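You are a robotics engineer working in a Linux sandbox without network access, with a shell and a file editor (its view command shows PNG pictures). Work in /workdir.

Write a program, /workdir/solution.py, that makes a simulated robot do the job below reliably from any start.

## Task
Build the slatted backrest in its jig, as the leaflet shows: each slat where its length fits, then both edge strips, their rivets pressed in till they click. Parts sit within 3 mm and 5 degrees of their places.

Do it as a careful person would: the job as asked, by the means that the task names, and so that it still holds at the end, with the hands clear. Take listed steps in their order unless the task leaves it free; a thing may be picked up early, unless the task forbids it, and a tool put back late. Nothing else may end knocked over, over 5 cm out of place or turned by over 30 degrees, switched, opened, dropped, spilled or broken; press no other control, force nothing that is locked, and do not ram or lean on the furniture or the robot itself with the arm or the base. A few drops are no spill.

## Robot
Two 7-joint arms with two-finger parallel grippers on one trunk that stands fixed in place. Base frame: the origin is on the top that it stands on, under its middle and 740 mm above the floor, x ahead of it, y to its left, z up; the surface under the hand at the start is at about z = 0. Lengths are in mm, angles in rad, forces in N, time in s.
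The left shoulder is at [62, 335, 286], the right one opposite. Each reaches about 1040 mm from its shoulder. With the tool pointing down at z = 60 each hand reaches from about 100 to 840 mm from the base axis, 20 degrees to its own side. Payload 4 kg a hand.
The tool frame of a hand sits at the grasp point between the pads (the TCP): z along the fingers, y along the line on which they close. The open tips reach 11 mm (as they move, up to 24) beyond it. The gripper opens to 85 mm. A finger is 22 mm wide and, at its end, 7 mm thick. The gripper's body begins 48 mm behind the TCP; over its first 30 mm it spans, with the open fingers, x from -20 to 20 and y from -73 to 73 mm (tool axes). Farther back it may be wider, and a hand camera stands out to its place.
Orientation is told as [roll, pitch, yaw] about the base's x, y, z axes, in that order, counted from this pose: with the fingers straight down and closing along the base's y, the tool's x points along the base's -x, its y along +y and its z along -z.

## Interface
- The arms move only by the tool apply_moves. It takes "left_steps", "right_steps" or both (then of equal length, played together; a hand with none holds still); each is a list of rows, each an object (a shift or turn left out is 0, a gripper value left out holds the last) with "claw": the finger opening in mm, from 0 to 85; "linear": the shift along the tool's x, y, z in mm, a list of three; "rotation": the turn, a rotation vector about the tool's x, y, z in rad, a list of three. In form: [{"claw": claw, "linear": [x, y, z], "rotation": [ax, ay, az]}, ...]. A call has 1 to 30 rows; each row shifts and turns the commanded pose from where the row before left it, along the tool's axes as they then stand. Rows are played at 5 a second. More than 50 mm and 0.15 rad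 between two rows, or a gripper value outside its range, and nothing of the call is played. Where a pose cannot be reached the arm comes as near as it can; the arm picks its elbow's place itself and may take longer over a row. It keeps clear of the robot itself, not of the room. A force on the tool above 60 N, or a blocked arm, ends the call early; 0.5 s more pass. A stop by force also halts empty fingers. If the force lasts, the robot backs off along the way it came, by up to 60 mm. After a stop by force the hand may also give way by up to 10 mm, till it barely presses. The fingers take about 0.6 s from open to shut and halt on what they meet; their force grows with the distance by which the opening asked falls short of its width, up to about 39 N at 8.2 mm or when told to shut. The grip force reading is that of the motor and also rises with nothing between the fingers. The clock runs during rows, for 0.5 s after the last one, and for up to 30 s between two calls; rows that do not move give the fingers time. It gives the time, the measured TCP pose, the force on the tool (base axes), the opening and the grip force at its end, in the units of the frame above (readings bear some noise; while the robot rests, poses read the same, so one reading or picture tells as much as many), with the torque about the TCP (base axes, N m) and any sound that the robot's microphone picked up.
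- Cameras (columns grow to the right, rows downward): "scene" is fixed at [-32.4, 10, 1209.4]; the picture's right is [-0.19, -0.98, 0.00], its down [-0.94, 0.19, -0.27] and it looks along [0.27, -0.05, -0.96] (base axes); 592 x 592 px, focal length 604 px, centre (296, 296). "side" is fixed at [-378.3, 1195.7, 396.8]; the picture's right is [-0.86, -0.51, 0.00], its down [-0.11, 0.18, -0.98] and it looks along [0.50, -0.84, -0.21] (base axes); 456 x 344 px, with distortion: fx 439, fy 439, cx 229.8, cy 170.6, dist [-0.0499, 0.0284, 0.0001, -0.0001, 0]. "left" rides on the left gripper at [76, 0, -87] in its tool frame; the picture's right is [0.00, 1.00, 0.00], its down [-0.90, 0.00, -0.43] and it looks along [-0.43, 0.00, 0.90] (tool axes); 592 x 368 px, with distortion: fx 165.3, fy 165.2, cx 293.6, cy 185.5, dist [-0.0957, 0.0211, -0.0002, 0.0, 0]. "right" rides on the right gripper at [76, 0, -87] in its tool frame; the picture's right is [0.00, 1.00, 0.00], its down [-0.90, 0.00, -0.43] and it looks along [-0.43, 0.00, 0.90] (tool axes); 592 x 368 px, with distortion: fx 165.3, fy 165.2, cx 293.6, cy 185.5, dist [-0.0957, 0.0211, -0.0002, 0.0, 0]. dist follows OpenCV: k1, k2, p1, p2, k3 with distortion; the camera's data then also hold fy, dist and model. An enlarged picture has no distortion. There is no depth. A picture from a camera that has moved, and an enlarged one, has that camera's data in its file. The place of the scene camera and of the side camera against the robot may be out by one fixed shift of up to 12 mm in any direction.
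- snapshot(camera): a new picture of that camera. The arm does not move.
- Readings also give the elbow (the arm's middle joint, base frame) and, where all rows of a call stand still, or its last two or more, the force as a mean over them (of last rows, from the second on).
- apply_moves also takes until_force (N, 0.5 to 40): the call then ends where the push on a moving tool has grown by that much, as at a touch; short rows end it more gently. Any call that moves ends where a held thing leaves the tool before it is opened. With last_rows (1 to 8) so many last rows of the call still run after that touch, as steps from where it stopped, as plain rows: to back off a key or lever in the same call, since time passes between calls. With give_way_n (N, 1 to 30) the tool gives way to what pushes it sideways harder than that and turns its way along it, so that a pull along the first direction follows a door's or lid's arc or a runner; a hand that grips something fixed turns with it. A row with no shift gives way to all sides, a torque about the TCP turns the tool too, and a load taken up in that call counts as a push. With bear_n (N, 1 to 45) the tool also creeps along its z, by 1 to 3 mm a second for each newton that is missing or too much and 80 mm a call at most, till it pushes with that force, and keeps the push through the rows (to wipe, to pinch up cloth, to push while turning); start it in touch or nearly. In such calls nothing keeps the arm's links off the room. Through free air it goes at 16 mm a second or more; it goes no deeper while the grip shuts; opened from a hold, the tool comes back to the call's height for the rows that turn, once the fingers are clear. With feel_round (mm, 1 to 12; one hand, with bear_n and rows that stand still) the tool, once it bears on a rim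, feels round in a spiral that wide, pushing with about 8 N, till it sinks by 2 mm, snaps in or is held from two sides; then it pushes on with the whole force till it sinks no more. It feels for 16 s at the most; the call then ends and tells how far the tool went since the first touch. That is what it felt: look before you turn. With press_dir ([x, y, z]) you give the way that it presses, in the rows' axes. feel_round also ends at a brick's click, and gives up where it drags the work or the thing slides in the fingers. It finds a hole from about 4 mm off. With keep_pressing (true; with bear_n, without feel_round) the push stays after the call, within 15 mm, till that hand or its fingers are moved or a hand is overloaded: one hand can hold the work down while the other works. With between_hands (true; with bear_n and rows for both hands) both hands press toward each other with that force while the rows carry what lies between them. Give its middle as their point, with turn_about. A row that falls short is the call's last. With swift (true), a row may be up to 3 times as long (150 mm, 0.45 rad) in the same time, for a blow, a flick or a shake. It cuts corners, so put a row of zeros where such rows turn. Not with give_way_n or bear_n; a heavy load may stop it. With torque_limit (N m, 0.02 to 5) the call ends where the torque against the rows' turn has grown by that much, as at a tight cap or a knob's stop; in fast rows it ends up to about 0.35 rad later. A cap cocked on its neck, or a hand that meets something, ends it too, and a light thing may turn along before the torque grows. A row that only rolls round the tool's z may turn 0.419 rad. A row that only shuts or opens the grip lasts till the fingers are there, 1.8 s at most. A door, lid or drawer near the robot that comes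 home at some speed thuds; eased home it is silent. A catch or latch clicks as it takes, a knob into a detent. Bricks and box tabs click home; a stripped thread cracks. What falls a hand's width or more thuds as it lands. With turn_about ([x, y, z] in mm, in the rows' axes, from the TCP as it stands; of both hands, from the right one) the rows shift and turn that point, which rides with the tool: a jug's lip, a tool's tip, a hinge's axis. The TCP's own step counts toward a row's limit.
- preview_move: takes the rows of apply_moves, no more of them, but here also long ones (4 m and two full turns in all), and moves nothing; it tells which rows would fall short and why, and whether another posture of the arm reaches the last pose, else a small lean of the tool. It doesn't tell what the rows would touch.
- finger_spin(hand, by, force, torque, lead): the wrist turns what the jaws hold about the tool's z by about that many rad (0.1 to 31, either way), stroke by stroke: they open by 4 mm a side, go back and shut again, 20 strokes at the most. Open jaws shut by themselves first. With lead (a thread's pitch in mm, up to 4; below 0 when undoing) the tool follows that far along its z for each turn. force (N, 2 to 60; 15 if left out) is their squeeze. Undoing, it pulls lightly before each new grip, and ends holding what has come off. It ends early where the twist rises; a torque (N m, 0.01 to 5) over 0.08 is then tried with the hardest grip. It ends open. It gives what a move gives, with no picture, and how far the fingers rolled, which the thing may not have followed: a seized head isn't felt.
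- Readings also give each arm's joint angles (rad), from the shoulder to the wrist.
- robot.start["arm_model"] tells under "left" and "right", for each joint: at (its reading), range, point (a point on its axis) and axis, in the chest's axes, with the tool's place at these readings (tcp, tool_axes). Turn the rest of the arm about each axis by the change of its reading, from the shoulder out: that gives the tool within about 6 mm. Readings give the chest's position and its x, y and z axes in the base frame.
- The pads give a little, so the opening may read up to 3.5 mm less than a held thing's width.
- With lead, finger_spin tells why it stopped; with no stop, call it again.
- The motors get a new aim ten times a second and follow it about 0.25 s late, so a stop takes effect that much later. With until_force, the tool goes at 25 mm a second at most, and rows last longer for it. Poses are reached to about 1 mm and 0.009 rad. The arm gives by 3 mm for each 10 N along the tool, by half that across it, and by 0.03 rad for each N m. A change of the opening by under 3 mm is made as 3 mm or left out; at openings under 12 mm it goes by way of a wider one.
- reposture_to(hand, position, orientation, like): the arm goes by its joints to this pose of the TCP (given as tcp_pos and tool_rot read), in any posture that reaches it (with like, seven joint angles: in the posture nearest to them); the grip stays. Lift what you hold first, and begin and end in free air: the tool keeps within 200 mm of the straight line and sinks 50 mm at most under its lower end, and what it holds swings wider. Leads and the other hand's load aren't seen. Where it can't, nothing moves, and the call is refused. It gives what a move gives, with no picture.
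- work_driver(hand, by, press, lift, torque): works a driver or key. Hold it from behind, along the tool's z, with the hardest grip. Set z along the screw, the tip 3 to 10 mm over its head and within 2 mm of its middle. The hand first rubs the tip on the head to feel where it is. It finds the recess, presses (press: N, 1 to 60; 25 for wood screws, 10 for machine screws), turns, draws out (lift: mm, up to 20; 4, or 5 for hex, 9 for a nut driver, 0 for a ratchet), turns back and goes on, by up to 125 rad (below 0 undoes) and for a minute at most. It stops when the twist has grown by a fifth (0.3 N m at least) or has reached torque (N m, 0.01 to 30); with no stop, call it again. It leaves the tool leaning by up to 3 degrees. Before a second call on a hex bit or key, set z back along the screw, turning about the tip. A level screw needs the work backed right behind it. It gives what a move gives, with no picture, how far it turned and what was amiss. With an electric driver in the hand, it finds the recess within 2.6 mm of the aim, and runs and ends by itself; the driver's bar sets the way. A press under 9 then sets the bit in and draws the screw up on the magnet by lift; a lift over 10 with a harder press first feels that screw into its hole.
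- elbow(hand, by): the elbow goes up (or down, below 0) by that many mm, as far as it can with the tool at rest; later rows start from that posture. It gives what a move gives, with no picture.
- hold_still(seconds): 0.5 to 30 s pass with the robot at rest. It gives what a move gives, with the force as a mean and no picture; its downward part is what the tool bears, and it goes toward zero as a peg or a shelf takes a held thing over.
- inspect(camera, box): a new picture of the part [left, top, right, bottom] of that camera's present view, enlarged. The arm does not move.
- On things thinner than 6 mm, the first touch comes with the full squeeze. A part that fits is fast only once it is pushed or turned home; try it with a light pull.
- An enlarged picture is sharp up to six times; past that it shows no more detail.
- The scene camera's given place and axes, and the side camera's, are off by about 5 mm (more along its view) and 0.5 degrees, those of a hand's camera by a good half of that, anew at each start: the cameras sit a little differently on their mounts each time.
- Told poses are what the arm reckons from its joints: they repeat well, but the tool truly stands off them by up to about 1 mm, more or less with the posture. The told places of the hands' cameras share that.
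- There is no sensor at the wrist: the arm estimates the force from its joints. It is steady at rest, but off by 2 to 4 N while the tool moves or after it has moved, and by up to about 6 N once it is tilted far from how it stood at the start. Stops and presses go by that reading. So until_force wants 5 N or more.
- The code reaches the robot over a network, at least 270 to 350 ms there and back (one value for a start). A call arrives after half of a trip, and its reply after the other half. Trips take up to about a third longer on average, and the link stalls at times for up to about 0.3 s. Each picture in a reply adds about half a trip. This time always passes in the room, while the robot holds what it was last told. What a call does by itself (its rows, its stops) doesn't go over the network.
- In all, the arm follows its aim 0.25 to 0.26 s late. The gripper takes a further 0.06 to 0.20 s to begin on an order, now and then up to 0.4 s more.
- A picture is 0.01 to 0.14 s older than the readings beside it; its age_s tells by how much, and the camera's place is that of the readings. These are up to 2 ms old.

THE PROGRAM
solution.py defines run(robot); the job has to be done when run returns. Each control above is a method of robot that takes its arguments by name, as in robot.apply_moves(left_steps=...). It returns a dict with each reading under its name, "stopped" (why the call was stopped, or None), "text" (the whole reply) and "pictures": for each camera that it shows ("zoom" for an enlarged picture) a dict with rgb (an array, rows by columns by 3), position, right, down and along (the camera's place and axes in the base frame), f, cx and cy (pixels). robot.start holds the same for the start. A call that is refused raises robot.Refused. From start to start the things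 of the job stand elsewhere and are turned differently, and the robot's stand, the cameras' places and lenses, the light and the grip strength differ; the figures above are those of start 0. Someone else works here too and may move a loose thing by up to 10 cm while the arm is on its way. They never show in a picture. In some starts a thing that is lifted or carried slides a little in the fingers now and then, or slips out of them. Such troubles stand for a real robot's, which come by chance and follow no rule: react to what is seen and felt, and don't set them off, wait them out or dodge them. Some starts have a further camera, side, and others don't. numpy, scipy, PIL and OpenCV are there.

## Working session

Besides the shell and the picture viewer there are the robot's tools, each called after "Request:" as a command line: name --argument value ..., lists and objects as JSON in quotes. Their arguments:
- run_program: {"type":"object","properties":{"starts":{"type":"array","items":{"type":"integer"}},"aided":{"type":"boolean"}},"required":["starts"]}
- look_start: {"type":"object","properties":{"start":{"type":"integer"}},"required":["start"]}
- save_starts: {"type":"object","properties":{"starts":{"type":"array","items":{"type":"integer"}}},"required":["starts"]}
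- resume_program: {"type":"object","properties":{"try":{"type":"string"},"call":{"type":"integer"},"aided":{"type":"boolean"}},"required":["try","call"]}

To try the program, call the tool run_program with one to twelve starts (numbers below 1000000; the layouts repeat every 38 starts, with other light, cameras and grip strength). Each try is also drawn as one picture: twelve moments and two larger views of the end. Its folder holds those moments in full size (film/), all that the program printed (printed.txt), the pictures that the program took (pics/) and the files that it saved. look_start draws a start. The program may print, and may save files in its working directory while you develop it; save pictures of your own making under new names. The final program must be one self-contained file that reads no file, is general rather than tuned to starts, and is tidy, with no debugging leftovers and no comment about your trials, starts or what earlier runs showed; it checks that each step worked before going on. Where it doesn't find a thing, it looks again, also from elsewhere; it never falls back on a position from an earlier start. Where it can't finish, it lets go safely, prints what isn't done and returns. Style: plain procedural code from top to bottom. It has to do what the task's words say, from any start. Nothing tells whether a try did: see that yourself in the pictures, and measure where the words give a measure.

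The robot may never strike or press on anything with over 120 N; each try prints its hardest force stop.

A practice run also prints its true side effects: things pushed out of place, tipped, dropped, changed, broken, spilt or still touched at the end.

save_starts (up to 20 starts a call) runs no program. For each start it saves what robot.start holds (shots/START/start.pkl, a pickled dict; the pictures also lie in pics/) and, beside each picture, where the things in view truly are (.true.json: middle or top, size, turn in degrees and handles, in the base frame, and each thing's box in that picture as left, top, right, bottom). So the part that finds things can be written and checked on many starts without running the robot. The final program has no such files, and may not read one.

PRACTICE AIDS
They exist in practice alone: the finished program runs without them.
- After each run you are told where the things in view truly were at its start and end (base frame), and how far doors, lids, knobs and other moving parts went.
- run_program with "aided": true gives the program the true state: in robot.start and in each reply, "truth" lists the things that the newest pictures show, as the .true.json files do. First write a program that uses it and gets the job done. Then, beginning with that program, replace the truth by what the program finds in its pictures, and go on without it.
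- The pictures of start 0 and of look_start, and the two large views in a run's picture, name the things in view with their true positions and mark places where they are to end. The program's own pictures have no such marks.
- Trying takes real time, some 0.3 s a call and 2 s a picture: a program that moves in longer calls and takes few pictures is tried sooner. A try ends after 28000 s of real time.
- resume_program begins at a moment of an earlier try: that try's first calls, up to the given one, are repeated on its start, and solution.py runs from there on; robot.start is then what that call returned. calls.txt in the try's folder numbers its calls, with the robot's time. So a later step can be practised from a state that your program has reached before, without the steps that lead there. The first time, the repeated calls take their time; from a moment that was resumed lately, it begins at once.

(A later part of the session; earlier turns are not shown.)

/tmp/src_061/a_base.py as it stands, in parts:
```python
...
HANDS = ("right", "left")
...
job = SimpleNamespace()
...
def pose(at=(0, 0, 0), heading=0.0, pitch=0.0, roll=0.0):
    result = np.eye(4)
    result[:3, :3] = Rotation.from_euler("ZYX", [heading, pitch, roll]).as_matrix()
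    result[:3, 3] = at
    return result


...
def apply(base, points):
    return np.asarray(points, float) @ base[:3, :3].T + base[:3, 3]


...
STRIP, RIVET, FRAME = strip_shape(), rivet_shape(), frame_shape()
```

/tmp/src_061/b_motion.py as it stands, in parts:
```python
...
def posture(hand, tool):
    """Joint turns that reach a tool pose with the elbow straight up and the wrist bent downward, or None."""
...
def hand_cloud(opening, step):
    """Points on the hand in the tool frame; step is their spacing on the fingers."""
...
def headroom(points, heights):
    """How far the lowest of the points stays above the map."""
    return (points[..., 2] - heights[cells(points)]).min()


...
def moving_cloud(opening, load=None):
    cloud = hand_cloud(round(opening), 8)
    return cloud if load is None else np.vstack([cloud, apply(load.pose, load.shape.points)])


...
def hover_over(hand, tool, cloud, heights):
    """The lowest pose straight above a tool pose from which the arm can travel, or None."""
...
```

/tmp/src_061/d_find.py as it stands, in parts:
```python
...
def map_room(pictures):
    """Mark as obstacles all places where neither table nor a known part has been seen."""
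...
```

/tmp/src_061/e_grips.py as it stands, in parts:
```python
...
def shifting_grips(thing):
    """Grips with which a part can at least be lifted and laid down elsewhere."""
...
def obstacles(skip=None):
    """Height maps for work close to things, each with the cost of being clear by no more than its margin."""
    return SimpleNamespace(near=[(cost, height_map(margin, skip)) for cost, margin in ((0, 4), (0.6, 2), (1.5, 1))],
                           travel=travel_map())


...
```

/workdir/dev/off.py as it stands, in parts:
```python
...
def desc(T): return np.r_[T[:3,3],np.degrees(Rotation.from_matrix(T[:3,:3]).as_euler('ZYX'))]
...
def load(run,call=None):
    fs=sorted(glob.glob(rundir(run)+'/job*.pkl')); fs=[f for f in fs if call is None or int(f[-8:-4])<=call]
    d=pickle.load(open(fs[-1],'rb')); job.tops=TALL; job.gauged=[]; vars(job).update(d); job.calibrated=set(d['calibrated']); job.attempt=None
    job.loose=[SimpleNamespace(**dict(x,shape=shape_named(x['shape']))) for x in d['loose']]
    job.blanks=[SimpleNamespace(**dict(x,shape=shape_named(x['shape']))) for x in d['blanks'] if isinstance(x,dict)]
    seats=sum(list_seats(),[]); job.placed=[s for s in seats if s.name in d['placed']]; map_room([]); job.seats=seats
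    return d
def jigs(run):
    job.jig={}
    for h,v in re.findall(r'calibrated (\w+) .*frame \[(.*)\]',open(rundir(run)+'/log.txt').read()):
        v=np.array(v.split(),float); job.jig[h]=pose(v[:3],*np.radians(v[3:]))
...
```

```bash
cd /workdir; sed -n 330,600p src/d_*.py; cat dev/hooks.py; cat dev/off.py; cat dev/resume.py
```

```text
def quality(fit):
    return fit.share + 0.3 * fit.ends


def fit_slat(pictures, shape, guess, others):
    """Fit a slat and settle which one it is. If its ends are not clear, either end is held and each length tried."""
    def refit(slat, where):
        return locate(pictures, slat, where, (1, 1, 1, 0.02, 0.01, 0.01), 1.5, others)

    rough = locate(pictures, shape, guess, (6, 4, 4, 0.05, 0.05, 0.05, 0.05), 10, others)
    fit = refit(slat_of_length(shape.length * rough.stretch), rough.pose)
    if fit.share < 0.6 or fit.ends > 0.6:
        return fit
    return max((refit(slat, rough.pose @ pose((side * (slat.length - shape.length * rough.stretch) / 2, 0, 0)))
                for slat in missing_slats() for side in (-1, 1)), key=quality)


def fit_bar(pictures, shape, guesses, others):
    """The best fit of a bar among the guesses."""
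    fits, others = [], same_colour(shape, others)
    for guess in guesses:
        if shape is STRIP:
            fits.append(locate(pictures, shape, guess, (6, 4, 4, 0.05, 0.05, 0.05), 10, others))
        else:
            fits.append(fit_slat(pictures, shape, guess, others))
        if is_sure(fits[-1]):
            break
    fit = max(fits, key=quality)
    heading, pitch, roll = Rotation.from_matrix(fit.pose[:3, :3]).as_euler("ZYX")
    if abs(pitch) < 0.03 and abs(np.sin(2 * roll)) < 0.25 and apply(fit.pose, fit.shape.points)[:, 2].min() < 5:
        fit.pose = on_table(fit.shape, pose(fit.pose[:3, 3], heading, 0, round(2 * roll / np.pi) * np.pi / 2))
    return fit


def nearest_pictures(pictures, point):
    """The two pictures that show a point most nearly from above."""
    showing = [p for p in pictures if sample(p.open, project(p, point)[None, None], False)[0, 0]]
    showing = [picture for picture in showing if picture.hand in job.calibrated] or showing
    return sorted(showing, key=lambda picture: norm(picture.told[:2, 3] - point[:2]))[:2]


def lies_at(thing, centre, heading):
    """Whether a part lies about at a place and, if it is a bar, along a heading."""
    own = heading_of(thing.pose[:3, 0])
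    along, aside, _ = abs((centre - middle_of(thing)) @ pose(heading=own)[:3, :3])
    aligned = thing.shape is RIVET or abs(np.sin(heading - own)) < 0.1
    return along < 8 + 0.3 * thing.shape.length and aside < 13 and aligned


def is_among(thing, things):
    return any(lies_at(other, middle_of(thing), heading_of(thing.pose[:3, 0]))
               for other in same_colour(thing.shape, things))


def heights_with(things):
    """The heights of the jig, the parts in their seats and the bars among some things."""
    known, job.loose = job.loose, [thing for thing in things if thing.shape is not RIVET]
    heights, job.loose = part_heights(0), known
    return heights


def nearest_first(pictures, find):
    """What is found in each of the pictures, in the order of the distance from its camera."""
    seen = [(norm(picture.told[:2, 3] - patch.centre[:2]), patch) for picture in pictures for patch in find(picture)]
    return [patch for _, patch in sorted(seen, key=lambda pair: pair[0])]


def find_bars(pictures):
    """The loose slats and strips that some pictures show."""
    known = [thing for thing in job.loose if thing.shape is not RIVET and is_sure(thing)]
    found, heights = [], heights_with([])
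    for kind in (SLATS[0], STRIP):
        for patch in nearest_first(pictures, lambda picture: bar_patches(picture, kind)):
            place = patch.centre, patch.heading
            if any(lies_at(thing, *place) for thing in same_colour(kind, found) if is_sure(thing)):
                continue
            shape = STRIP if kind is STRIP else slat_of_length(patch.length)
            others = [thing for thing in found + known if is_sure(thing) and not lies_at(thing, *place)]
            guesses = [resting(shape, pose(*place, 0, roll) @ pose(-shape.height / 2 * UP), heights)
                       for roll in rolls_of(shape)]
            fit = fit_bar(nearest_pictures(pictures, patch.centre), shape, guesses, others + job.placed)
            if fit.share > 0.5:
                found.append(fit)
    for thing in known:
        showing = nearest_pictures(pictures, middle_of(thing))
        if showing and not is_among(thing, filter(is_sure, found)):
            if locate(showing, thing.shape, thing.pose, (1, 1, 1, 0.01, 0.01, 0.01), 2).share > 0.35:
                found.append(thing)
    return found


def find_parts(pictures):
    """Bring the list of loose parts up to date with some pictures."""
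    unseen = [thing for thing in job.loose if not nearest_pictures(pictures, middle_of(thing))]
    found = find_bars(pictures)
    heights, known = heights_with(found), found + same_colour(RIVET, job.placed)
    for patch in nearest_first(pictures, lambda picture: rivet_patches(picture, known)):
        guess = resting(RIVET, pose(patch.centre - 5 * towards(patch.heading), patch.heading), heights)
        found.append(SimpleNamespace(shape=RIVET, pose=guess, share=0.5 * patch.surround, ends=0.0))
    job.loose = []
    for thing in sorted(found + unseen, key=lambda thing: not is_sure(thing)):
        listed = thing.shape.colour == "slat" and any(other.shape is thing.shape for other in job.loose)
        if not (listed and is_sure(thing)) and not is_among(thing, job.loose + job.placed):
            job.loose.append(thing)


def middle_of(thing):
    return apply(thing.pose, (thing.shape.points.min(0) + thing.shape.points.max(0)) / 2)


def rivet_patches(picture, known):
    """Dark patches of a rivet's size that have table, wood or the backrest all round them."""
    scale = picture.f / (picture.told[2, 3] - 8)
    bars = [silhouette(picture, thing.shape.pieces, thing.pose) for thing in job.placed if thing.shape is not RIVET]
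    frame = silhouette(picture, [np.vstack(FRAME.rails)] if bars else FRAME.rails, job.frame, 1 + 2 * scale)
    mask = 1 - frame + frame * cv2.erode(np.max([0 * frame] + bars, 0), disc(2 * scale))
    mask &= (picture.colours["dark"] > 0.5) & uncovered(picture, known)
    found = patches(picture, cv2.morphologyEx(mask, cv2.MORPH_CLOSE, disc(max(1, scale))), 8, 4.8)
    covered = frame | (1 - uncovered(picture, known))
    backdrop = np.maximum(picture.colours["table"] + picture.colours["wood"], 0.7 * covered).astype(np.float32)
    for patch in found:
        patch.surround = sample(backdrop, project(picture, patch.centre + ring(22, 24))[None]).mean()
        place = project(picture, patch.centre)
        if sample(frame, place[None, None], False)[0, 0]:
            patch.centre = ground_points(picture, place, FRAME_HEIGHT + 14)[0]
    return [patch for patch in found if 7 < patch.length < 38 and 5 < patch.width < 27 and patch.surround > 0.55
            and job.room[cells(patch.centre)] < TALL]


def forget(thing):
    job.loose = [other for other in job.loose if other is not thing]


def rivet_guesses(picture, near, pitches):
    """The poses at which a rivet's outline runs best along steps from dark to light and from grey to colour."""
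    scale = picture.f / norm(picture.told[:3, 3] - near)
    slopes = 0
    for image, level in ((np.log(picture.rgb.mean(2) + 4), 0.06), (-picture.colours["grey"], 0.15)):
        slope = np.dstack(np.gradient(cv2.GaussianBlur(image, (0, 0), 0.7 * scale))[::-1]) * scale
        slopes += (slope / (norm(slope, axis=2, keepdims=True) + level)).astype(np.float32)
    shifts = scale * box(*[np.arange(-13, 13.1, 0.65)] * 2, [0])[:, None, :2]
    matches = []
    for heading, pitch in [*itertools.product(np.radians(np.arange(0, 360, 7.5)), pitches), (0, -np.pi / 2)]:
        where = pose(near, heading, pitch) @ pose((-3.5, 0, 0))
        _, places, normals, _ = visible_edges(picture, RIVET, view_of(picture) @ where, picture.open)
        if len(places) > 20:
            scores = (sample(slopes, places + shifts) * normals).sum((1, 2)) / (len(places) + 25)
            shift = ground_points(picture, project(picture, near) + shifts[scores.argmax()], near[2])[0] - near
            matches.append((scores.max(), where[:3, 3] + shift, heading, pitch))
    # One outline cannot tell a shank that slants down from one that slants up.
    matches = sorted(matches, key=lambda match: -match[0])[:3]
    return [pose(at, heading, slant) for _, at, heading, pitch in matches
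            for slant in ((0.3, -0.05, -0.35) if abs(pitch) < 0.5 else (pitch, -pitch))]


def fit_in_hole(pictures, hole):
    """The best fit of a rivet that stands in a strip's hole, at any depth."""
    return max((locate(pictures, RIVET, pose(hole + height * UP, 0, np.pi / 2), (2, 1.2, 1.2, 1e-6, 0.12, 0.12), 4)
                for height in (5.5, 8.5, 11.5)), key=lambda fit: fit.share)


def fit_rivet(pictures, thing, heights):
    """The pose of a rivet that lies near its known place, on the table or on whatever else is there."""
    def merit(fit):
        return fit.share * (headroom(fit.pose[:3, 3], heights) > 0)

    spread = (2, 2, 2, 1e-6, 0.15, 0.15)
    fits = [locate(pictures, RIVET, thing.pose, spread, 4)]
    fits += [fit_in_hole(pictures, hole) for hole in apply(job.frame, HOLES + STRIP_THICK * UP)
             if norm((hole - thing.pose[:3, 3])[:2]) < 15]
    for picture, pitches in itertools.product(pictures, ((RIVET_SLANT, -0.05), (0.65, -0.65), (1.0, -1.0))):
        for guess in rivet_guesses(picture, middle_of(thing), pitches):
            lowest, ray = apply(guess, RIVET.points)[:, 2].min(), guess[:3, 3] - inv(view_of(picture))[:3, 3]
            for level in np.unique(np.round(heights[cells(guess[:3, 3] + ring(4, 6))] / 3) * 3):
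                fits.append(locate(pictures, RIVET, moved(guess, ray * (level - lowest) / ray[2]), spread, 3))
        fit = max(fits, key=merit)
        if fit.share > 0.85:
            break
    else:
        fit = max(fit, locate_near(pictures, RIVET, fit.pose, spread), key=merit)
    if apply(fit.pose, RIVET.points)[:, 2].min() < 3.5:
        height = on_table(RIVET, fit.pose)[2, 3]
        fit.pose[:3, 3] = ground_points(pictures[0], project(pictures[0], fit.pose[:3, 3]), height)[0]
    return fit


def greyness(picture, thing):
    mask = silhouette(picture, thing.shape.pieces, thing.pose)
    return (mask * np.maximum(picture.colours["grey"], picture.colours["dark"])).sum() / max(mask.sum(), 1)


def examine_rivet(thing, others):
    """Fit a rivet to two close pictures. A shadow may fit as well, but then the head would lie inside other things."""
    pictures, heights = look_twice(middle_of(thing) + ring(22, 4), 190), heights_with(others)
    fit = fit_rivet(pictures, thing, heights)
    head = apply(fit.pose, RIVET.pieces[0])
    buried = np.mean(heights[cells(head)] > head[:, 2] + 2)
    return fit if fit.share > 0.7 and fit.share - buried > 0.66 and greyness(pictures[0], fit) > 0.45 else None


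def is_measured(fit):
    """Whether a part's pose is known well enough to take it with a narrow opening."""
    return fit.share > 0.6 and fit.ends > 0.4


def examine_bar(thing, others):
    """Fit a bar to pictures from above and from both its sides. If its outline is not clear, a rough pose has to do."""
    points, across = apply(thing.pose, thing.shape.points), towards(heading_of(thing.pose[:3, 0]) + np.pi / 2)
    pictures = []
    for side in (0, 0.45, -0.45):
        pictures.append(look(points, 270, [pictures[0].hand] if pictures else job.calibrated,
                             lambda tool, eye: 12 * abs((eye - middle_of(thing)) @ across / 270 - side),
                             (points[::8, None] + ring(35, 4)).reshape(-1, 3)))
    if norm((middle_of(thing) - job.frame[:3, 3])[:2]) < 150:
        sight_frame(pictures, job.placed + [thing])
    fit = fit_bar(pictures, thing.shape, [thing.pose], others + job.placed)
    if is_sure(fit):
        return fit
    rough = hunt(pictures, thing.shape, others)
    fit = max(fit, fit_bar(pictures, thing.shape, [guess.pose for guess in rough], others + job.placed), key=quality)
    # The pictures may disagree by too much for the short ends to show in all; the one from above tells them best.
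    hidden_by = same_colour(fit.shape, others + job.placed)
    fit.ends = max(fit.ends, locate(pictures[:1], fit.shape, fit.pose, (2, 1, 2, 0.01, 0.01, 0.01), 2, hidden_by).ends)
    return fit if is_measured(fit) or fit.share > 0.78 else rough[0] if rough[0].score > 0.35 else None


def examine(thing):
    """Measure from close by how a part lies, and which slat it is."""
    forget(thing)
    fit = (examine_rivet if thing.shape is RIVET else examine_bar)(thing, list(filter(is_sure, job.loose)))
    if fit is None:
        if thing.share > 0.5:
            job.missed_at = middle_of(thing)
        job.blanks.append(thing)
        raise Setback("the part does not lie where it was seen")
    job.loose = [other for other in job.loose if not is_among(other, [fit])] + [fit]
    return fit


def search(shape):
    """The loose parts that may be of a shape. If none is known, look where one was missed, then everywhere.

    Things that have already been examined in vain are passed over, till nothing else is left.
    """
    def candidates():
        return [thing for thing in job.loose
                if (thing.shape is shape or thing.shape.colour == shape.colour and not is_sure(thing))
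                and (is_sure(thing) or not is_among(thing, job.blanks))]

    def look_through(pictures):
        find_parts(pictures)
        if pictures and shape is not RIVET and not candidates():
            job.loose += [thing for thing in hunt(pictures, shape, job.loose + job.blanks)[:1] if thing.score > 0.25]

    if job.missed_at is not None:
        near, job.missed_at = job.missed_at * [1, 1, 0], None
        with contextlib.suppress(Setback):
            look_through(look_twice(near + ring(30, 4), 400, ring(130 + shape.points[:, 0].max(), 8) + near))
    for x, height in ((330, 427), (220, 380), (440, 427)):
        if not candidates():
            look_through(scan_table(x, height))
            map_room([])
        if not candidates() and x == 220:
            job.blanks = []
    if not candidates():
        raise Setback("the part is nowhere to be seen")
    return candidates()
# ---- development hooks (not part of the final program)
import pickle as _pk, time as _time
np.set_printoptions(precision=2, suppress=True, linewidth=190)
_log = open('log.txt', 'a'); _n = [0]
def log(*a):
    print(*a, file=_log, flush=True)
def desc(T): return np.r_[T[:3, 3], np.degrees(Rotation.from_matrix(T[:3, :3]).as_euler('ZYX'))]
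_develop = develop
def develop(hand, shot, tool, opening):
    p = _develop(hand, shot, tool, opening); p.n = _n[0]; _n[0] += 1
    ok, jpg = cv2.imencode('.png', shot['rgb'][..., ::-1])
    _pk.dump(dict({k: v for k, v in shot.items() if k != 'rgb'}, png=jpg, hand=hand, tool=tool, opening=opening, mount=job.mount[hand],
                  tone=job.table_tone[hand], cal=hand in job.calibrated), open(f'p{p.n:03d}.pkl', 'wb'))
    return p
_note = note
def note(reply):
    _note(reply); job.now = reply.get('time_s', getattr(job, 'now', 0))
    extra = [l for l in reply.get('text', '').split('\n') if l and not l.startswith(('stops so far', 'left_', 'right_', 'chest', 'time', 'right joints', 'left joints', 'zoom'))]
    if extra and 'zoom' not in reply.get('pictures', {}): log('   reply', job.now, extra)
    return reply
def _wrap(name, after=None):
    f = globals()[name]
    def g(*a, **k):
        t = _time.process_time()
        try: r = f(*a, **k)
        except Setback as e:
            log('!!', name, 'Setback:', e, 'pic', _n[0], 't', job.now); raise
        if after: after(r, _time.process_time() - t, *a, **k)
        return r
    globals()[name] = g
def _name(sh): return 'rivet' if sh is RIVET else 'strip' if sh is STRIP else 'frame' if sh is FRAME else f'slat{[s is sh for s in SLATS].index(True)}'
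def _parts(r, t, *a, **k):
    for x in job.loose: log('  part', _name(x.shape), desc(x.pose), round(getattr(x, 'share', -1), 2), round(getattr(x, 'ends', -1), 2))
    _save()
def _save():
    cv2.imwrite('room.png', np.clip(np.maximum(height_map(0), 0)[::2, ::2] ** 0.5 * 12, 0, 255).astype(np.uint8))
    _pk.dump(dict(table=job.table, stands=job.stands, frame=job.frame, mount=job.mount, tone=job.table_tone, camera=job.camera, calibrated=job.calibrated,
                  loose=[(_name(x.shape), x.pose) for x in job.loose], placed=[(_name(x.shape), x.pose) for x in job.placed],
                  lens={h: {k: v for k, v in job.robot.start['pictures'][h].items()} for h in HANDS}), open(f'state{_n[0]:03d}.pkl', 'wb'))
_wrap('find_parts', _parts)
_wrap('find_frame', lambda r, t, *a: log('frame', None if r is None else desc(r), round(t, 1)))
_wrap('calibrate', lambda r, t, h: log('calibrated', h, desc(job.mount[h]), 'frame', desc(job.frame)))
_wrap('look', lambda r, t, *a, **k: log(' look', r.hand, 'pic', r.n, desc(r.tool), job.arm[r.hand].joints, 'cpu', round(t, 1), 't', job.now))
_wrap('plan', lambda r, t, h, *a: (r is None or len(r) > 1 or t > 1) and log('  plan', h, r and [desc(x[0]).round() for x in r], round(t, 1)))
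_wrap('travel')
def _fmt(o): return None if o is None else f"{o.hand} cost {o.cost:.1f}/{o.total:.1f} {desc(o.tool)} open {getattr(o,'width',0):.1f}+{getattr(o,'spare',0):.0f}"
_locate = locate
def locate(pictures, shape, guess, spread, reach, hidden_by=()):
    r = _locate(pictures, shape, guess, spread, reach, hidden_by)
    _fits.append(([p.n for p in pictures], _name(shape), guess, r.pose, r.share, r.ends))
    if getattr(job, 'verbose', 0) and shape is not FRAME: log('    fit', _name(shape), 'pics', [p.n for p in pictures], desc(r.pose), 'moved', desc(inv(guess) @ r.pose), f'{r.share:.2f}/{r.ends:.2f}')
    return r
_fits = []
def _verbose(name, level):
    f = globals()[name]
    def g(*a, **k):
        old, job.verbose = getattr(job, 'verbose', 0), level
        try: return f(*a, **k)
        finally: job.verbose = old
    globals()[name] = g
for _f in ('review', 'look_again', 'sight_bar', 'sight_rivet', 'insert_rivet'): _verbose(_f, 1)
_verbose('locate_near', 0)
_wrap('locate_near', lambda r, t, p, sh, g, *a: log('    fit', _name(sh), 'pics', [x.n for x in p], desc(r.pose), 'moved', desc(inv(g) @ r.pose), f'{r.share:.2f}/{r.best_end:.2f}'))
_wrap('examine', lambda r, t, x: log('examined', _name(r.shape), desc(r.pose), f'{r.share:.2f}/{r.ends:.2f}', 'cpu', round(t, 1)))
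_wrap('take', lambda r, t, x, g: log('took', _name(x.shape), _fmt(g), 'width', job.arm[g.hand].opening, job.arm[g.hand].squeeze, 't', job.now))
_wrap('set_down', lambda r, t, h: log('set down', _fmt(job.attempt), desc(job.loose[-1].pose), 'cpu', round(t, 1), 't', job.now))
_wrap('misfit', lambda r, t, sh, a, b: log('   misfit', np.array(r), desc(inv(b) @ a)))
_wrap('touch', lambda r, t, h, d: log('   touch', r, job.arm[h].tool[:3, 3], job.arm[h].force))
_wrap('press_rivet', lambda r, t, s: log('pressed', s.name, _fmt(job.attempt), 't', job.now))
_wrap('review', lambda r, t, s: log('reviewed', [x.name for x in s if not is_filled(x)]))
_wrap('sight_frame', lambda r, t, *a: log('   frame', desc(r), round(t, 1)))
_press = press_rivet
def press_rivet(seat):
    log('== press', seat.name, 'pic', _n[0], 'call', _calls[0], 't', job.now); _snap()
    try: _press(seat)
    except Setback as e:
        log('!!!!', seat.name, e); _events.append(f'press {seat.name}: {e}')
        if sum(e.startswith('press') for e in _events) > 5: raise _Abort()
        raise
_fill = fill_seat
def fill_seat(seat):
    if sum(e.startswith(seat.name) for e in _events) >= 7 or _calls[0] > 1300: raise _Abort()
    log('==', seat.name, 'pic', _n[0], 'call', _calls[0], 't', job.now); _snap()
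    try: _fill(seat)
    except Setback as e:
        log('!!!!', seat.name, e, 'pic', _n[0], 't', job.now); _events.append(f'{seat.name}: {e}'); raise
_events = []; _calls = [0]
class _Abort(Exception): pass
def _snap():
    _save(); _pk.dump(_fits, open('fits.pkl', 'wb'))
    d = {k: v for k, v in vars(job).items() if k not in ('robot', 'room', 'room_for_links', 'attempt', 'loose', 'placed', 'setbacks', 'blanks')}
    d.update(blanks=[dict(vars(x), shape=_name(x.shape)) for x in job.blanks], loose=[dict(vars(x), shape=_name(x.shape)) for x in job.loose], placed=[x.name for x in job.placed],
             setbacks=[SimpleNamespace(hand=x.hand, tool=x.tool) for x in job.setbacks], lens=job.robot.start['pictures'], n=_n[0])
    _pk.dump(d, open(f'job{_calls[0]:04d}.pkl', 'wb'))
class _Count:
    def __init__(s, r): s.__dict__['r'] = r
    def __getattr__(s, k):
        v = getattr(s.r, k)
        if k in ('start', 'Refused'): return v
        def g(*a, **kw):
            _calls[0] += 1
            try: return v(*a, **kw)
            except s.r.Refused as e: _calls[0] -= 1; log('   refused', k, str(e)[:200]); raise
        return g
_run = run
def run(robot):
    t = _time.time()
    try: _run(_Count(robot))
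    except _Abort: print('ABORTED')
    finally:
        _snap(); print('events', '; '.join(e.replace('the part ', '').replace(' out of the fingers', '')[:40] for e in _events), 'clicks', job.clicks, round(_time.time() - t), 's real', round(_time.process_time()), 'cpu')
_wrap('tip_over', lambda r, t, x, p: log('tipped', desc(x.pose), _fmt(p), 't', job.now))
_wrap('gauge_obstacles', lambda r, t, p: log('gauged', p, 't', job.now))
_slide = slide
def slide(hand, target, step=15.0, rest=0, **options):
    r = _slide(hand, target, step, rest, **options)
    if 'bear_n' in options: log('   bear', job.arm[hand].tool[:3, 3], job.arm[hand].force)
    return r
_steer = steer
def steer(hand, tool):
    a = norm(tool[:3, :3] - job.arm[hand].tool[:3, :3]) / 1.414
    if a > 0.045: log('   big turn', round(np.degrees(a), 1), desc(tool))
    try: _steer(hand, tool)
    except Setback as e:
        log('!! steer', e); raise
_wrap('move_fingers', lambda r, t, h, o, rest=0: o == 0 and job.arm[h].opening > 1 and log('   closed', job.arm[h].opening))
import pickle,sys,glob
for f in sorted(glob.glob('/workdir/src/?_*.py')): exec(compile(open(f).read(),f,'exec'))
np.set_printoptions(precision=2,suppress=True,linewidth=170)
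job.mount={h:np.eye(4) for h in HANDS}; job.table_tone={}; job.calibrated=set()
def rundir(run): return (glob.glob(f'/workdir/runs/{run}')+glob.glob(f'/workdir/runs/{run}*'))[0]
def pic(run,n):
    p=pickle.load(open(f'{rundir(run)}/p{n:03d}.pkl','rb')); p['rgb']=cv2.imdecode(p['png'],1)[...,::-1]; h=p['hand']
    job.mount[h]=p['mount']; job.table_tone[h]=p['tone']
    (job.calibrated.add if p['cal'] else job.calibrated.discard)(h)
    r=develop(h,p,p['tool'],p['opening']); r.n=n; return r
def overlay(pic,items=(),hand=False):
    im=(255*(pic.rgb/255.)**0.7).astype(np.uint8).copy()
    if hand: cv2.drawContours(im,cv2.findContours(pic.open.copy(),cv2.RETR_LIST,cv2.CHAIN_APPROX_NONE)[0],-1,(255,255,0),1)
    for sh,T in items:
        _,uv,n,lip=visible_edges(pic,sh,view_of(pic)@T,pic.open)
        for (u,v),l in zip(uv,lip): cv2.circle(im,(int(u*16),int(v*16)),10,(255,0,255) if l else (255,0,0),-1,cv2.LINE_AA,4)
    cv2.putText(im,str(getattr(pic,'n','')),(4,18),0,0.6,(255,255,0),2)
    return im
def classes(pic):
    c=pic.colours; return np.clip(sum(c[k][...,None]*np.array(v) for k,v in dict(table=(0,140,0),wood=(200,130,30),strip=(0,200,255),slat=(255,255,255),dark=(120,0,120)).items()),0,255).astype(np.uint8)
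def show(L,n=3,name='a',k=1.0):
    H=max(x.shape[0] for x in L); W=max(x.shape[1] for x in L)
    L=[np.pad(x,((0,H-x.shape[0]),(0,W-x.shape[1]),(0,0))) for x in L]; n=min(n,len(L)); L=L+[L[0]*0]*(-len(L)%n)
    im=np.vstack([np.hstack(L[i:i+n]) for i in range(0,len(L),n)])
    if k!=1: im=cv2.resize(im,None,fx=k,fy=k,interpolation=cv2.INTER_AREA)
    cv2.imwrite(f'/workdir/view/{name}.png',im[...,::-1])
def desc(T): return np.r_[T[:3,3],np.degrees(Rotation.from_matrix(T[:3,:3]).as_euler('ZYX'))]
import re,json
def shape_named(n): return RIVET if n=='rivet' else STRIP if n=='strip' else SLATS[int(n[4])]
def name_of(sh): return 'rivet' if sh is RIVET else 'strip' if sh is STRIP else f'slat{[s is sh for s in SLATS].index(True)}'
def state(run,n=None):
    fs=sorted(glob.glob(rundir(run)+'/state*.pkl')); fs=[f for f in fs if n is None or int(f[-7:-4])<=n]
    d=pickle.load(open(fs[-1],'rb'))
    vars(job).update(table=d['table'],stands=d['stands'],frame=d['frame'],mount=d['mount'],table_tone=d['tone'],camera=d['camera'],calibrated=set(d['calibrated']),
        loose=[SimpleNamespace(shape=shape_named(a),pose=b) for a,b in d['loose']],placed=[SimpleNamespace(shape=shape_named(a),pose=b) for a,b in d['placed']],setbacks=[],missed_at=None,parking=False)
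    map_room([]); return d
def pics(run,ns,keep=True):
    m,c=dict(job.mount),set(job.calibrated); P=[pic(run,n) for n in ns]
    if keep: job.mount,job.calibrated=m,c
    return P
def survey_ns(run):
    t=open(rundir(run)+'/log.txt').read(); t=t[:t.index('  part')]; return [int(x) for x in re.findall(r'pic (\d+)',t)]
def truth(s):
    T={}
    for f in sorted(glob.glob(f'/workdir/shots/{s%38}/pics/*.true.json')):
        for t in json.load(open(f))['things']:
            if 'centre' in t: T[(t['name'],tuple(np.round(t['centre'])))]=t
    return list(T.values())
def load(run,call=None):
    fs=sorted(glob.glob(rundir(run)+'/job*.pkl')); fs=[f for f in fs if call is None or int(f[-8:-4])<=call]
    d=pickle.load(open(fs[-1],'rb')); job.tops=TALL; job.gauged=[]; vars(job).update(d); job.calibrated=set(d['calibrated']); job.attempt=None
    job.loose=[SimpleNamespace(**dict(x,shape=shape_named(x['shape']))) for x in d['loose']]
    job.blanks=[SimpleNamespace(**dict(x,shape=shape_named(x['shape']))) for x in d['blanks'] if isinstance(x,dict)]
    seats=sum(list_seats(),[]); job.placed=[s for s in seats if s.name in d['placed']]; map_room([]); job.seats=seats
    return d
def jigs(run):
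    job.jig={}
    for h,v in re.findall(r'calibrated (\w+) .*frame \[(.*)\]',open(rundir(run)+'/log.txt').read()):
        v=np.array(v.split(),float); job.jig[h]=pose(v[:3],*np.radians(v[3:]))
def load_pic(run,n):
    fs=[f for f in sorted(glob.glob(rundir(run)+'/job*.pkl'))]; best=None
    for f in fs:
        if pickle.load(open(f,'rb'))['n']<=n: best=f
    d=load(run,int(best[-8:-4])); jigs(run); return d
# python dev/resume.py RUN CALL : writes dev/_state.py (job state for resume_program)
import pickle,sys,glob,zlib,base64,re,numpy as np
from scipy.spatial.transform import Rotation
run,call=sys.argv[1],int(sys.argv[2])
d=pickle.load(open(f'/workdir/runs/{run}/job{call:04d}.pkl','rb'))
d['lens']={h:dict(d['lens'][h],rgb=np.zeros(np.shape(d['lens'][h]['rgb']),np.uint8)) for h in ('left','right')}
if 'jig' not in d:
    d['jig']={}
    for h,v in re.findall(r'calibrated (\w+) .*frame \[(.*)\]',open(f'/workdir/runs/{run}/log.txt').read()):
        v=np.array(v.split(),float); T=np.eye(4); T[:3,:3]=Rotation.from_euler('ZYX',np.radians(v[3:])).as_matrix(); T[:3,3]=v[:3]; d['jig'][h]=T
d.setdefault('jolts',0); d.setdefault('spots',[]); d.setdefault('tops',280.); d.setdefault('gauged',[]); d['call']=call
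call=d['call']=max(int(l.split()[0]) for l in open(f'/workdir/runs/{run}/calls.txt') if l[0].isdigit() and float(l.split()[1])<=d['now']+0.01); print('resume at call',call)
blob=base64.b85encode(zlib.compress(pickle.dumps(d,4))).decode()
open('/workdir/dev/_state.py','w').write(f'''
import zlib as _z, base64 as _b
_S = _pk.loads(_z.decompress(_b.b85decode({blob!r})))
def _shape(n): return RIVET if n == 'rivet' else STRIP if n == 'strip' else SLATS[int(n[4])]
_list_seats = list_seats
def list_seats(): return _seats
_lay_all = lay_all
def lay_all(seats):
    if not all(s.name in _S['placed'] for s in seats): _lay_all(seats)
def begin(robot):
    global _seats
    robot.start['pictures'] = _S['lens']; _n[0] = _S['n']; _calls[0] = _S['call']
    vars(job).update({{k: v for k, v in _S.items() if k not in ('lens', 'n', 'call')}}, robot=robot, attempt=None)
    job.loose = [SimpleNamespace(**dict(x, shape=_shape(x['shape']))) for x in _S['loose']]
    job.blanks = [SimpleNamespace(**dict(x, shape=_shape(x['shape']))) for x in _S['blanks'] if isinstance(x, dict)]
    _seats = _list_seats(); job.placed = [s for s in sum(_seats, []) if s.name in _S['placed']]
    for s in _seats[2]: s.clicked = s.name in _S.get('clicked', ())
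    map_room([]); note(robot.hold_still(seconds=0.5))
''')
print(len(blob), 'bytes; placed', d['placed'])
```

```bash
cd /workdir; grep -n "rivet" runs/046_start63/log.txt | grep -v "fit rivet" | tail -40 | cut -c1-220; ls runs/062_start253/pics | wc -l; ls runs/062_start253/pics | tail -5; ls runs/046_start63/*.pkl | grep job | tail -12
```

```text
408:== rivet 2 pic 147 call 459 t 805.6
409:!!!! rivet 2 no hand gets a grip on the part pic 147 t 805.6
410:== rivet 2 pic 147 call 459 t 805.6
414:examined rivet [ 159.3  -329.7     7.83  -88.6    -1.64    0.19] 1.00/1.00 cpu 1.4
416:took rivet right cost 3.4/3.7 [ 166.54 -336.54   25.69    1.4    31.51  180.  ] open 35 width 23.9 35.6 t 846.2
419:== rivet 2 pic 150 call 479 t 860.3
422:examined rivet [ 469.74 -322.47    7.97  -91.39   -4.63   -1.32] 0.97/1.00 cpu 1.0
424:took rivet right cost 1.0/1.0 [ 469.75 -321.92   26.75  -91.39    0.   -180.  ] open 26 width 14.8 35.7 t 880.6
427:== rivet 2 pic 153 call 497 t 895.3
430:examined rivet [ 490.93 -267.73    8.31  -30.28   17.9    -1.37] 1.00/1.00 cpu 1.1
433:took rivet left cost 1.1/1.2 [ 480.11 -261.42   26.29  -30.28  -40.1   180.  ] open 26 width 14.4 36.2 t 920.1
447:== rivet 3 pic 160 call 525 t 947.6
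450:examined rivet [ 351.16 -471.88    7.78  178.76   -0.57    0.04] 0.96/1.00 cpu 1.3
452:took rivet right cost 1.0/1.2 [ 351.71 -471.89   26.6    -1.24    0.    180.  ] open 26 width 14.8 36.2 t 974.3
455:== rivet 3 pic 163 call 546 t 990.9
458:examined rivet [ 404.74 -385.51    8.31  -89.82   17.33    0.2 ] 0.99/1.00 cpu 1.1
460:took rivet left cost 0.9/1.1 [ 404.7  -371.58   25.23  -89.82  -44.67  180.  ] open 26 width 14.4 35.5 t 1017.4
474:== rivet 4 pic 170 call 575 t 1043.1
480:!!!! rivet 4 the part does not lie where it was seen pic 172 t 1066.5
481:== rivet 4 pic 172 call 582 t 1066.5
486:!!!! rivet 4 the part does not lie where it was seen pic 174 t 1085.9
487:== rivet 4 pic 174 call 588 t 1085.9
495:  part rivet [ 109.54 -263.34    6.95  156.08    0.      0.  ] 0.5 0.0
502:  part rivet [ 104.71 -266.12    6.95   97.12    0.      0.  ] 0.5 0.0
506:examined rivet [ 103.18 -261.51    7.86  -47.33   -2.32    0.68] 0.98/1.00 cpu 1.2
508:took rivet right cost 7.8/8.2 [ 119.64 -255.88   25.9    42.67   31.51  180.  ] open 35 width 23.9 36.1 t 1193.3
511:== rivet 4 pic 189 call 639 t 1208.6
514:examined rivet [ 517.17 -331.15    7.81  -32.02   -1.16   -0.28] 0.99/1.00 cpu 1.1
516:took rivet right cost 1.0/1.0 [ 516.7  -330.86   26.62  -32.02    0.    180.  ] open 26 width 14.8 35.4 t 1228.0
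519:== rivet 4 pic 192 call 657 t 1241.3
522:examined rivet [ 405.09 -325.58    8.3   -90.26   17.27   -0.68] 1.00/1.00 cpu 1.1
524:took rivet left cost 1.1/1.3 [ 405.15 -312.86   26.15  -90.26  -40.73 -180.  ] open 26 width 14.8 35.7 t 1267.0
539:== press rivet 1 pic 199 call 687 t 1292.5
544:pressed rivet 1 left cost 0.0/0.0 [ 472.82 -121.58   64.48    0.      0.    180.  ] open 0 t 1316.5
545:== press rivet 2 pic 199 call 701 t 1316.5
549:pressed rivet 2 left cost 0.0/0.0 [ 250.65 -158.37   64.48    0.      0.    180.  ] open 0 t 1333.8
550:== press rivet 3 pic 199 call 712 t 1333.8
554:pressed rivet 3 left cost 0.0/0.0 [473.78  90.62  64.48   0.     0.   180.  ] open 0 t 1349.5
555:== press rivet 4 pic 199 call 721 t 1349.5
559:pressed rivet 4 right cost 0.0/0.0 [251.95 129.42  64.48   0.     0.   180.  ] open 0 t 1376.5
1178
995_zoom.png
997_zoom.json
997_zoom.png
999_zoom.json
999_zoom.png
runs/046_start63/job0525.pkl
runs/046_start63/job0546.pkl
runs/046_start63/job0575.pkl
runs/046_start63/job0582.pkl
runs/046_start63/job0588.pkl
runs/046_start63/job0639.pkl
runs/046_start63/job0657.pkl
runs/046_start63/job0687.pkl
runs/046_start63/job0701.pkl
runs/046_start63/job0712.pkl
runs/046_start63/job0721.pkl
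runs/046_start63/job0736.pkl
```

```bash
cd /workdir; python dev/build.py hooks; cat dev/build.py; python - <<'E'
import re
for r in ('062_start253',):
    L=open(f'runs/{r}/calls.txt').read().splitlines()
    print(L[:3]); 
    last=[l for l in L if 'apply_moves' in l][-8:]
    print(last)
E
```

```text
2268 lines
import sys,glob
parts=sorted(glob.glob('/workdir/src/?_*.py'))
text='\n\n'.join(open(f).read() for f in parts)
for f in sys.argv[1:]: text+='\n\n'+open(f'/workdir/dev/{f}.py').read()
compile(text,'solution.py','exec'); open('/workdir/solution.py','w').write(text); print(len(text.split('\n')),'lines')
['1 0.9 s apply_moves', '2 1.3 s inspect', '3 2.8 s apply_moves']
['578 1067.3 s apply_moves', '579 1069.9 s apply_moves', '581 1072.0 s apply_moves', '582 1073.1 s apply_moves', '583 1076.6 s apply_moves', '584 1078.5 s apply_moves', '585 1080.2 s apply_moves', '1546 3790.4 s apply_moves']
```

```bash
cd /workdir; cat > /tmp/t1.py <<'E'
exec(open('/workdir/dev/off.py').read())
load('046_start63',639); jigs('046_start63')
job.arm=getattr(job,'arm')
job.loose=[]
job.setbacks=[]
import time
for at,hd in (((103.18,-261.5,7.86),-47.3),((106,-263,7.86),-47.3),((108,-266,7.86),-47.3),((100,-262,7.86),-47.3),((103,-265,7.86),-47.3)):
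    thing=SimpleNamespace(shape=RIVET,pose=pose(at,np.radians(hd),-0.04),share=1,ends=1)
    job.loose=[thing]; map_room([])
    maps=obstacles(thing); t=time.time()
    G=shifting_grips(thing)
    ok=[]
    why=dict(head=0,post=0,hover=0,ok=0)
    for g in G:
        for hand in HANDS:
            pts=apply(g.tool,hand_cloud(round(g.width+g.spare),2))
            if posture(hand,g.tool) is None: why['post']+=1; continue
            if headroom(pts,maps.near[-1][1])<=1.2: why['head']+=1; continue
            if hover_over(hand,g.tool,moving_cloud(g.width+g.spare),maps.travel) is None: why['hover']+=1; continue
            why['ok']+=1; ok.append((g.cost,hand,desc(g.tool),g.width,g.spare))
    print(at,why,time.time()-t)
    for o in sorted(ok,key=lambda o:o[0])[:4]: print('   ',o)
im=np.clip(job.room[700:1150,250:650],0,280)
cv2.imwrite('view/a.png',cv2.resize((im*0.9).astype(np.uint8),None,fx=2,fy=2,interpolation=0))
E
python /tmp/t1.py
```

```text
(103.18, -261.5, 7.86) {'head': 11579, 'post': 19470, 'hover': 149, 'ok': 2} 2.7280211448669434
    (np.float64(7.772727272727273), 'right', array([ 119.64, -255.86,   25.89,   42.7 ,   31.51,  180.  ]), np.float64(24.443219698584585), 11)
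    (np.float64(7.928571428571429), 'right', array([ 119.64, -255.86,   25.89,   42.7 ,   31.51,  180.  ]), np.float64(24.443219698584585), 7)
(106, -263, 7.86) {'head': 11524, 'post': 19497, 'hover': 177, 'ok': 2} 2.6836771965026855
    (np.float64(7.772727272727273), 'right', array([ 122.46, -257.36,   25.89,   42.7 ,   31.51,  180.  ]), np.float64(24.44321969858464), 11)
    (np.float64(7.928571428571429), 'right', array([ 122.46, -257.36,   25.89,   42.7 ,   31.51,  180.  ]), np.float64(24.44321969858464), 7)
(108, -266, 7.86) {'head': 11453, 'post': 19590, 'hover': 155, 'ok': 2} 2.5871999263763428
    (np.float64(7.772727272727273), 'right', array([ 124.46, -260.36,   25.89,   42.7 ,   31.51,  180.  ]), np.float64(24.44321969858464), 11)
    (np.float64(7.928571428571429), 'right', array([ 124.46, -260.36,   25.89,   42.7 ,   31.51,  180.  ]), np.float64(24.44321969858464), 7)
(100, -262, 7.86) {'head': 11592, 'post': 19524, 'hover': 84, 'ok': 0} 2.632995843887329
(103, -265, 7.86) {'head': 11531, 'post': 19602, 'hover': 67, 'ok': 0} 2.5630292892456055
```

Request:
run_program --starts '[253,256]'

```text
start 253: the program ran to its end; ended at 1776 s after 867 calls; force stops 0; side effects: none; picture: runs/063_start253/film.png
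truly, at the start (base frame, mm): back slat middle [409.0, 208.0, 14.0], turned -1.0 degrees; back slat middle [367.0, 259.0, 14.0], turned -2.0 degrees; back slat middle [332.0, 315.0, 14.0], turned 3.0 degrees; back slat middle [365.0, 358.0, 14.0], turned 1.0 degrees; back slat middle [358.0, -288.0, 14.0], turned -5.0 degrees; back slat middle [356.0, -340.0, 14.0], turned 0.0 degrees; back slat middle [318.0, -382.0, 14.0], turned -3.0 degrees; edge strip middle [321.0, 419.0, 4.0], turned -96.0 degrees; edge strip middle [330.0, -430.0, 4.0], turned -88.0 degrees; push rivet middle [159.0, -336.0, 8.0], turned 20.0 degrees; push rivet middle [344.0, -473.0, 8.0], turned -72.0 degrees; push rivet middle [146.0, -112.0, 8.0], turned 150.0 degrees; push rivet middle [108.0, -266.0, 8.0], turned -156.0 degrees; leaflet middle [662.0, -36.0, 133.0], turned -88.0 degrees; backrest frame middle [361.0, -15.0, 19.0], turned -90.0 degrees
truly, at the end (base frame, mm): back slat middle [362.0, -15.0, 30.0], turned -90.0 degrees; back slat middle [278.0, -15.0, 30.0], turned -90.0 degrees; back slat middle [418.0, -15.0, 30.0], turned 90.0 degrees; back slat middle [334.0, -15.0, 30.0], turned 90.0 degrees; back slat middle [446.0, -15.0, 30.0], turned -90.0 degrees; back slat middle [306.0, -15.0, 30.0], turned 90.0 degrees; back slat middle [390.0, -15.0, 30.0], turned -90.0 degrees; edge strip middle [361.0, 110.0, 28.0], turned -100.0 degrees; edge strip middle [361.0, -141.0, 28.0], turned -80.0 degrees; push rivet middle [250.0, -159.0, 30.0], turned 176.0 degrees; push rivet middle [472.0, 91.0, 30.0], turned 69.0 degrees; push rivet middle [472.0, -121.0, 30.0], turned 66.0 degrees; push rivet middle [108.0, -266.0, 8.0], turned -156.0 degrees; arm pad middle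 [326.0, 520.0, 14.0], turned -90.0 degrees; cross screwdriver middle [500.0, 627.0, 101.0], turned -90.0 degrees; pad plate middle [356.0, 605.0, 6.0], turned -90.0 degrees
The backrest is not finished (). Not done: rivet 1, rivet 2, rivet 3, rivet 4.
events slat 6: does not lie where it was seen; rivet 1: does not lie where it was seen; rivet 1: does not lie where it was seen; rivet 1: does not lie where it was seen; rivet 2: no hand gets a grip on the part; rivet 4: no hand gets a grip on the part; rivet 4: no hand gets a grip on the part; rivet 4: no hand gets a grip on the part; rivet 4: no hand gets a grip on the part; rivet 4: no hand gets a grip on the part; rivet 4: no hand gets a grip on the part; rivet 4: no hand gets a grip on the part clicks 0 1724 s real 159 cpu

start 256: the program ran to its end; ended at 1253 s after 679 calls; force stops 0; side effects: none; picture: runs/063_start256/film.png
truly, at the start (base frame, mm): back slat middle [265.0, 218.0, 14.0], turned 0.0 degrees; back slat middle [340.0, 260.0, 14.0], turned -2.0 degrees; back slat middle [303.0, 336.0, 14.0], turned 5.0 degrees; back slat middle [247.0, 384.0, 14.0], turned 1.0 degrees; back slat middle [372.0, -316.0, 14.0], turned -3.0 degrees; back slat middle [395.0, -528.0, 14.0], turned -165.0 degrees; back slat middle [289.0, -386.0, 14.0], turned 172.0 degrees; edge strip middle [346.0, 457.0, 4.0], turned -89.0 degrees; edge strip middle [435.0, -442.0, 4.0], turned -90.0 degrees; push rivet middle [186.0, -222.0, 8.0], turned 100.0 degrees; push rivet middle [229.0, -240.0, 6.0], turned 116.0 degrees; push rivet middle [324.0, -268.0, 8.0], turned -43.0 degrees; push rivet middle [515.0, -221.0, 8.0], turned 31.0 degrees; leaflet middle [661.0, -108.0, 133.0],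 turned -91.0 degrees; backrest frame middle [361.0, -15.0, 19.0], turned -90.0 degrees
truly, at the end (base frame, mm): back slat middle [362.0, -14.0, 30.0], turned -90.0 degrees; back slat middle [278.0, -14.0, 30.0], turned -90.0 degrees; back slat middle [418.0, -15.0, 30.0], turned 90.0 degrees; back slat middle [334.0, -15.0, 30.0], turned 90.0 degrees; back slat middle [446.0, -14.0, 30.0], turned -90.0 degrees; back slat middle [306.0, -15.0, 30.0], turned -90.0 degrees; back slat middle [390.0, -14.0, 30.0], turned 90.0 degrees; edge strip middle [362.0, 110.0, 28.0], turned -100.0 degrees; edge strip middle [362.0, -140.0, 28.0], turned -80.0 degrees; push rivet middle [473.0, 92.0, 28.0], turned -59.0 degrees; push rivet middle [251.0, -158.0, 28.0], turned -171.0 degrees; push rivet middle [251.0, 129.0, 28.0], turned 177.0 degrees; push rivet middle [473.0, -121.0, 28.0], turned 52.0 degrees; arm pad middle [326.0, 520.0, 14.0], turned -90.0 degrees; cross screwdriver middle [500.0, 628.0, 101.0], turned -90.0 degrees; pad plate middle [356.0, 605.0, 6.0], turned -90.0 degrees
The backrest is built.
events rivet 2: does not lie where it was seen; rivet 2: the fingers hold more than the ; rivet 2: the fingers hold more than the  clicks 4 1687 s real 86 cpu
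```

```bash
cd /workdir; md5sum solution.py; grep -n "== rivet 4" runs/063_start253/log.txt | head -3; awk '/== rivet 4/{f=1} f' runs/063_start253/log.txt | grep -v "^ look\|  plan" | head -60 | cut -c1-200; ls runs/063_start253/job*.pkl | tail -14
```

```text
952238b2ead6117ee1259d7e50d218ef  solution.py
724:== rivet 4 pic 167 call 605 t 1139.0
744:== rivet 4 pic 181 call 636 t 1222.1
764:== rivet 4 pic 195 call 668 t 1312.6
== rivet 4 pic 167 call 605 t 1139.0
  part rivet [ 109.62 -263.65    6.95  156.13    0.      0.  ] 0.5 0.0
  part rivet [ 108.99 -263.3     6.95  155.19    0.      0.  ] 0.5 0.0
examined rivet [ 101.22 -261.45    7.95  -46.79   -4.1     0.11] 0.99/1.00 cpu 1.2
!!!! rivet 4 no hand gets a grip on the part pic 181 t 1222.1
== rivet 4 pic 181 call 636 t 1222.1
  part rivet [ 110.15 -264.58    6.95  150.7     0.      0.  ] 0.5 0.0
  part rivet [ 104.48 -266.71    6.95   97.57    0.      0.  ] 0.5 0.0
examined rivet [ 102.19 -261.75    7.89  -46.93   -2.85   -0.25] 0.99/1.00 cpu 1.2
!!!! rivet 4 no hand gets a grip on the part pic 195 t 1312.6
== rivet 4 pic 195 call 668 t 1312.6
  part rivet [ 108.99 -262.96    6.95  156.56    0.      0.  ] 0.5 0.0
  part rivet [ 109.31 -263.15    6.95  155.11    0.      0.  ] 0.5 0.0
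examined rivet [ 102.03 -261.7     7.9   -46.95   -2.99   -0.28] 0.99/1.00 cpu 1.1
!!!! rivet 4 no hand gets a grip on the part pic 209 t 1402.4
== rivet 4 pic 209 call 700 t 1402.4
  part rivet [ 109.64 -263.4     6.95  156.53    0.      0.  ] 0.5 0.0
  part rivet [ 104.71 -266.85    6.95   97.74    0.      0.  ] 0.5 0.0
examined rivet [ 102.   -261.36    7.88  -47.     -2.6    -0.26] 0.99/1.00 cpu 1.1
!!!! rivet 4 no hand gets a grip on the part pic 223 t 1491.8
== rivet 4 pic 223 call 732 t 1491.8
  part rivet [ 110.52 -265.19    6.95  146.76    0.      0.  ] 0.5 0.0
  part rivet [ 109.01 -263.9     6.95  155.26    0.      0.  ] 0.5 0.0
examined rivet [ 102.17 -261.47    7.88  -46.98   -2.66   -0.25] 0.99/1.00 cpu 1.1
!!!! rivet 4 no hand gets a grip on the part pic 237 t 1581.5
== rivet 4 pic 237 call 764 t 1581.5
  part rivet [ 109.72 -264.2     6.95  156.53    0.      0.  ] 0.5 0.0
  part rivet [ 109.12 -264.04    6.95  154.82    0.      0.  ] 0.5 0.0
examined rivet [ 102.24 -261.58    7.88  -46.95   -2.61   -0.25] 0.99/1.00 cpu 1.3
!!!! rivet 4 no hand gets a grip on the part pic 251 t 1671.7
== rivet 4 pic 251 call 796 t 1671.7
  part rivet [ 110.07 -264.66    6.95  152.99    0.      0.  ] 0.5 0.0
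  part rivet [ 104.29 -266.82    6.95   97.42    0.      0.  ] 0.5 0.0
examined rivet [ 101.95 -261.6     7.89  -46.96   -2.83   -0.25] 0.98/1.00 cpu 1.2
!!!! rivet 4 no hand gets a grip on the part pic 265 t 1762.4
runs/063_start253/job0407.pkl
runs/063_start253/job0465.pkl
runs/063_start253/job0485.pkl
runs/063_start253/job0507.pkl
runs/063_start253/job0545.pkl
runs/063_start253/job0564.pkl
runs/063_start253/job0605.pkl
runs/063_start253/job0636.pkl
runs/063_start253/job0668.pkl
runs/063_start253/job0700.pkl
runs/063_start253/job0732.pkl
runs/063_start253/job0764.pkl
runs/063_start253/job0796.pkl
runs/063_start253/job0831.pkl
```

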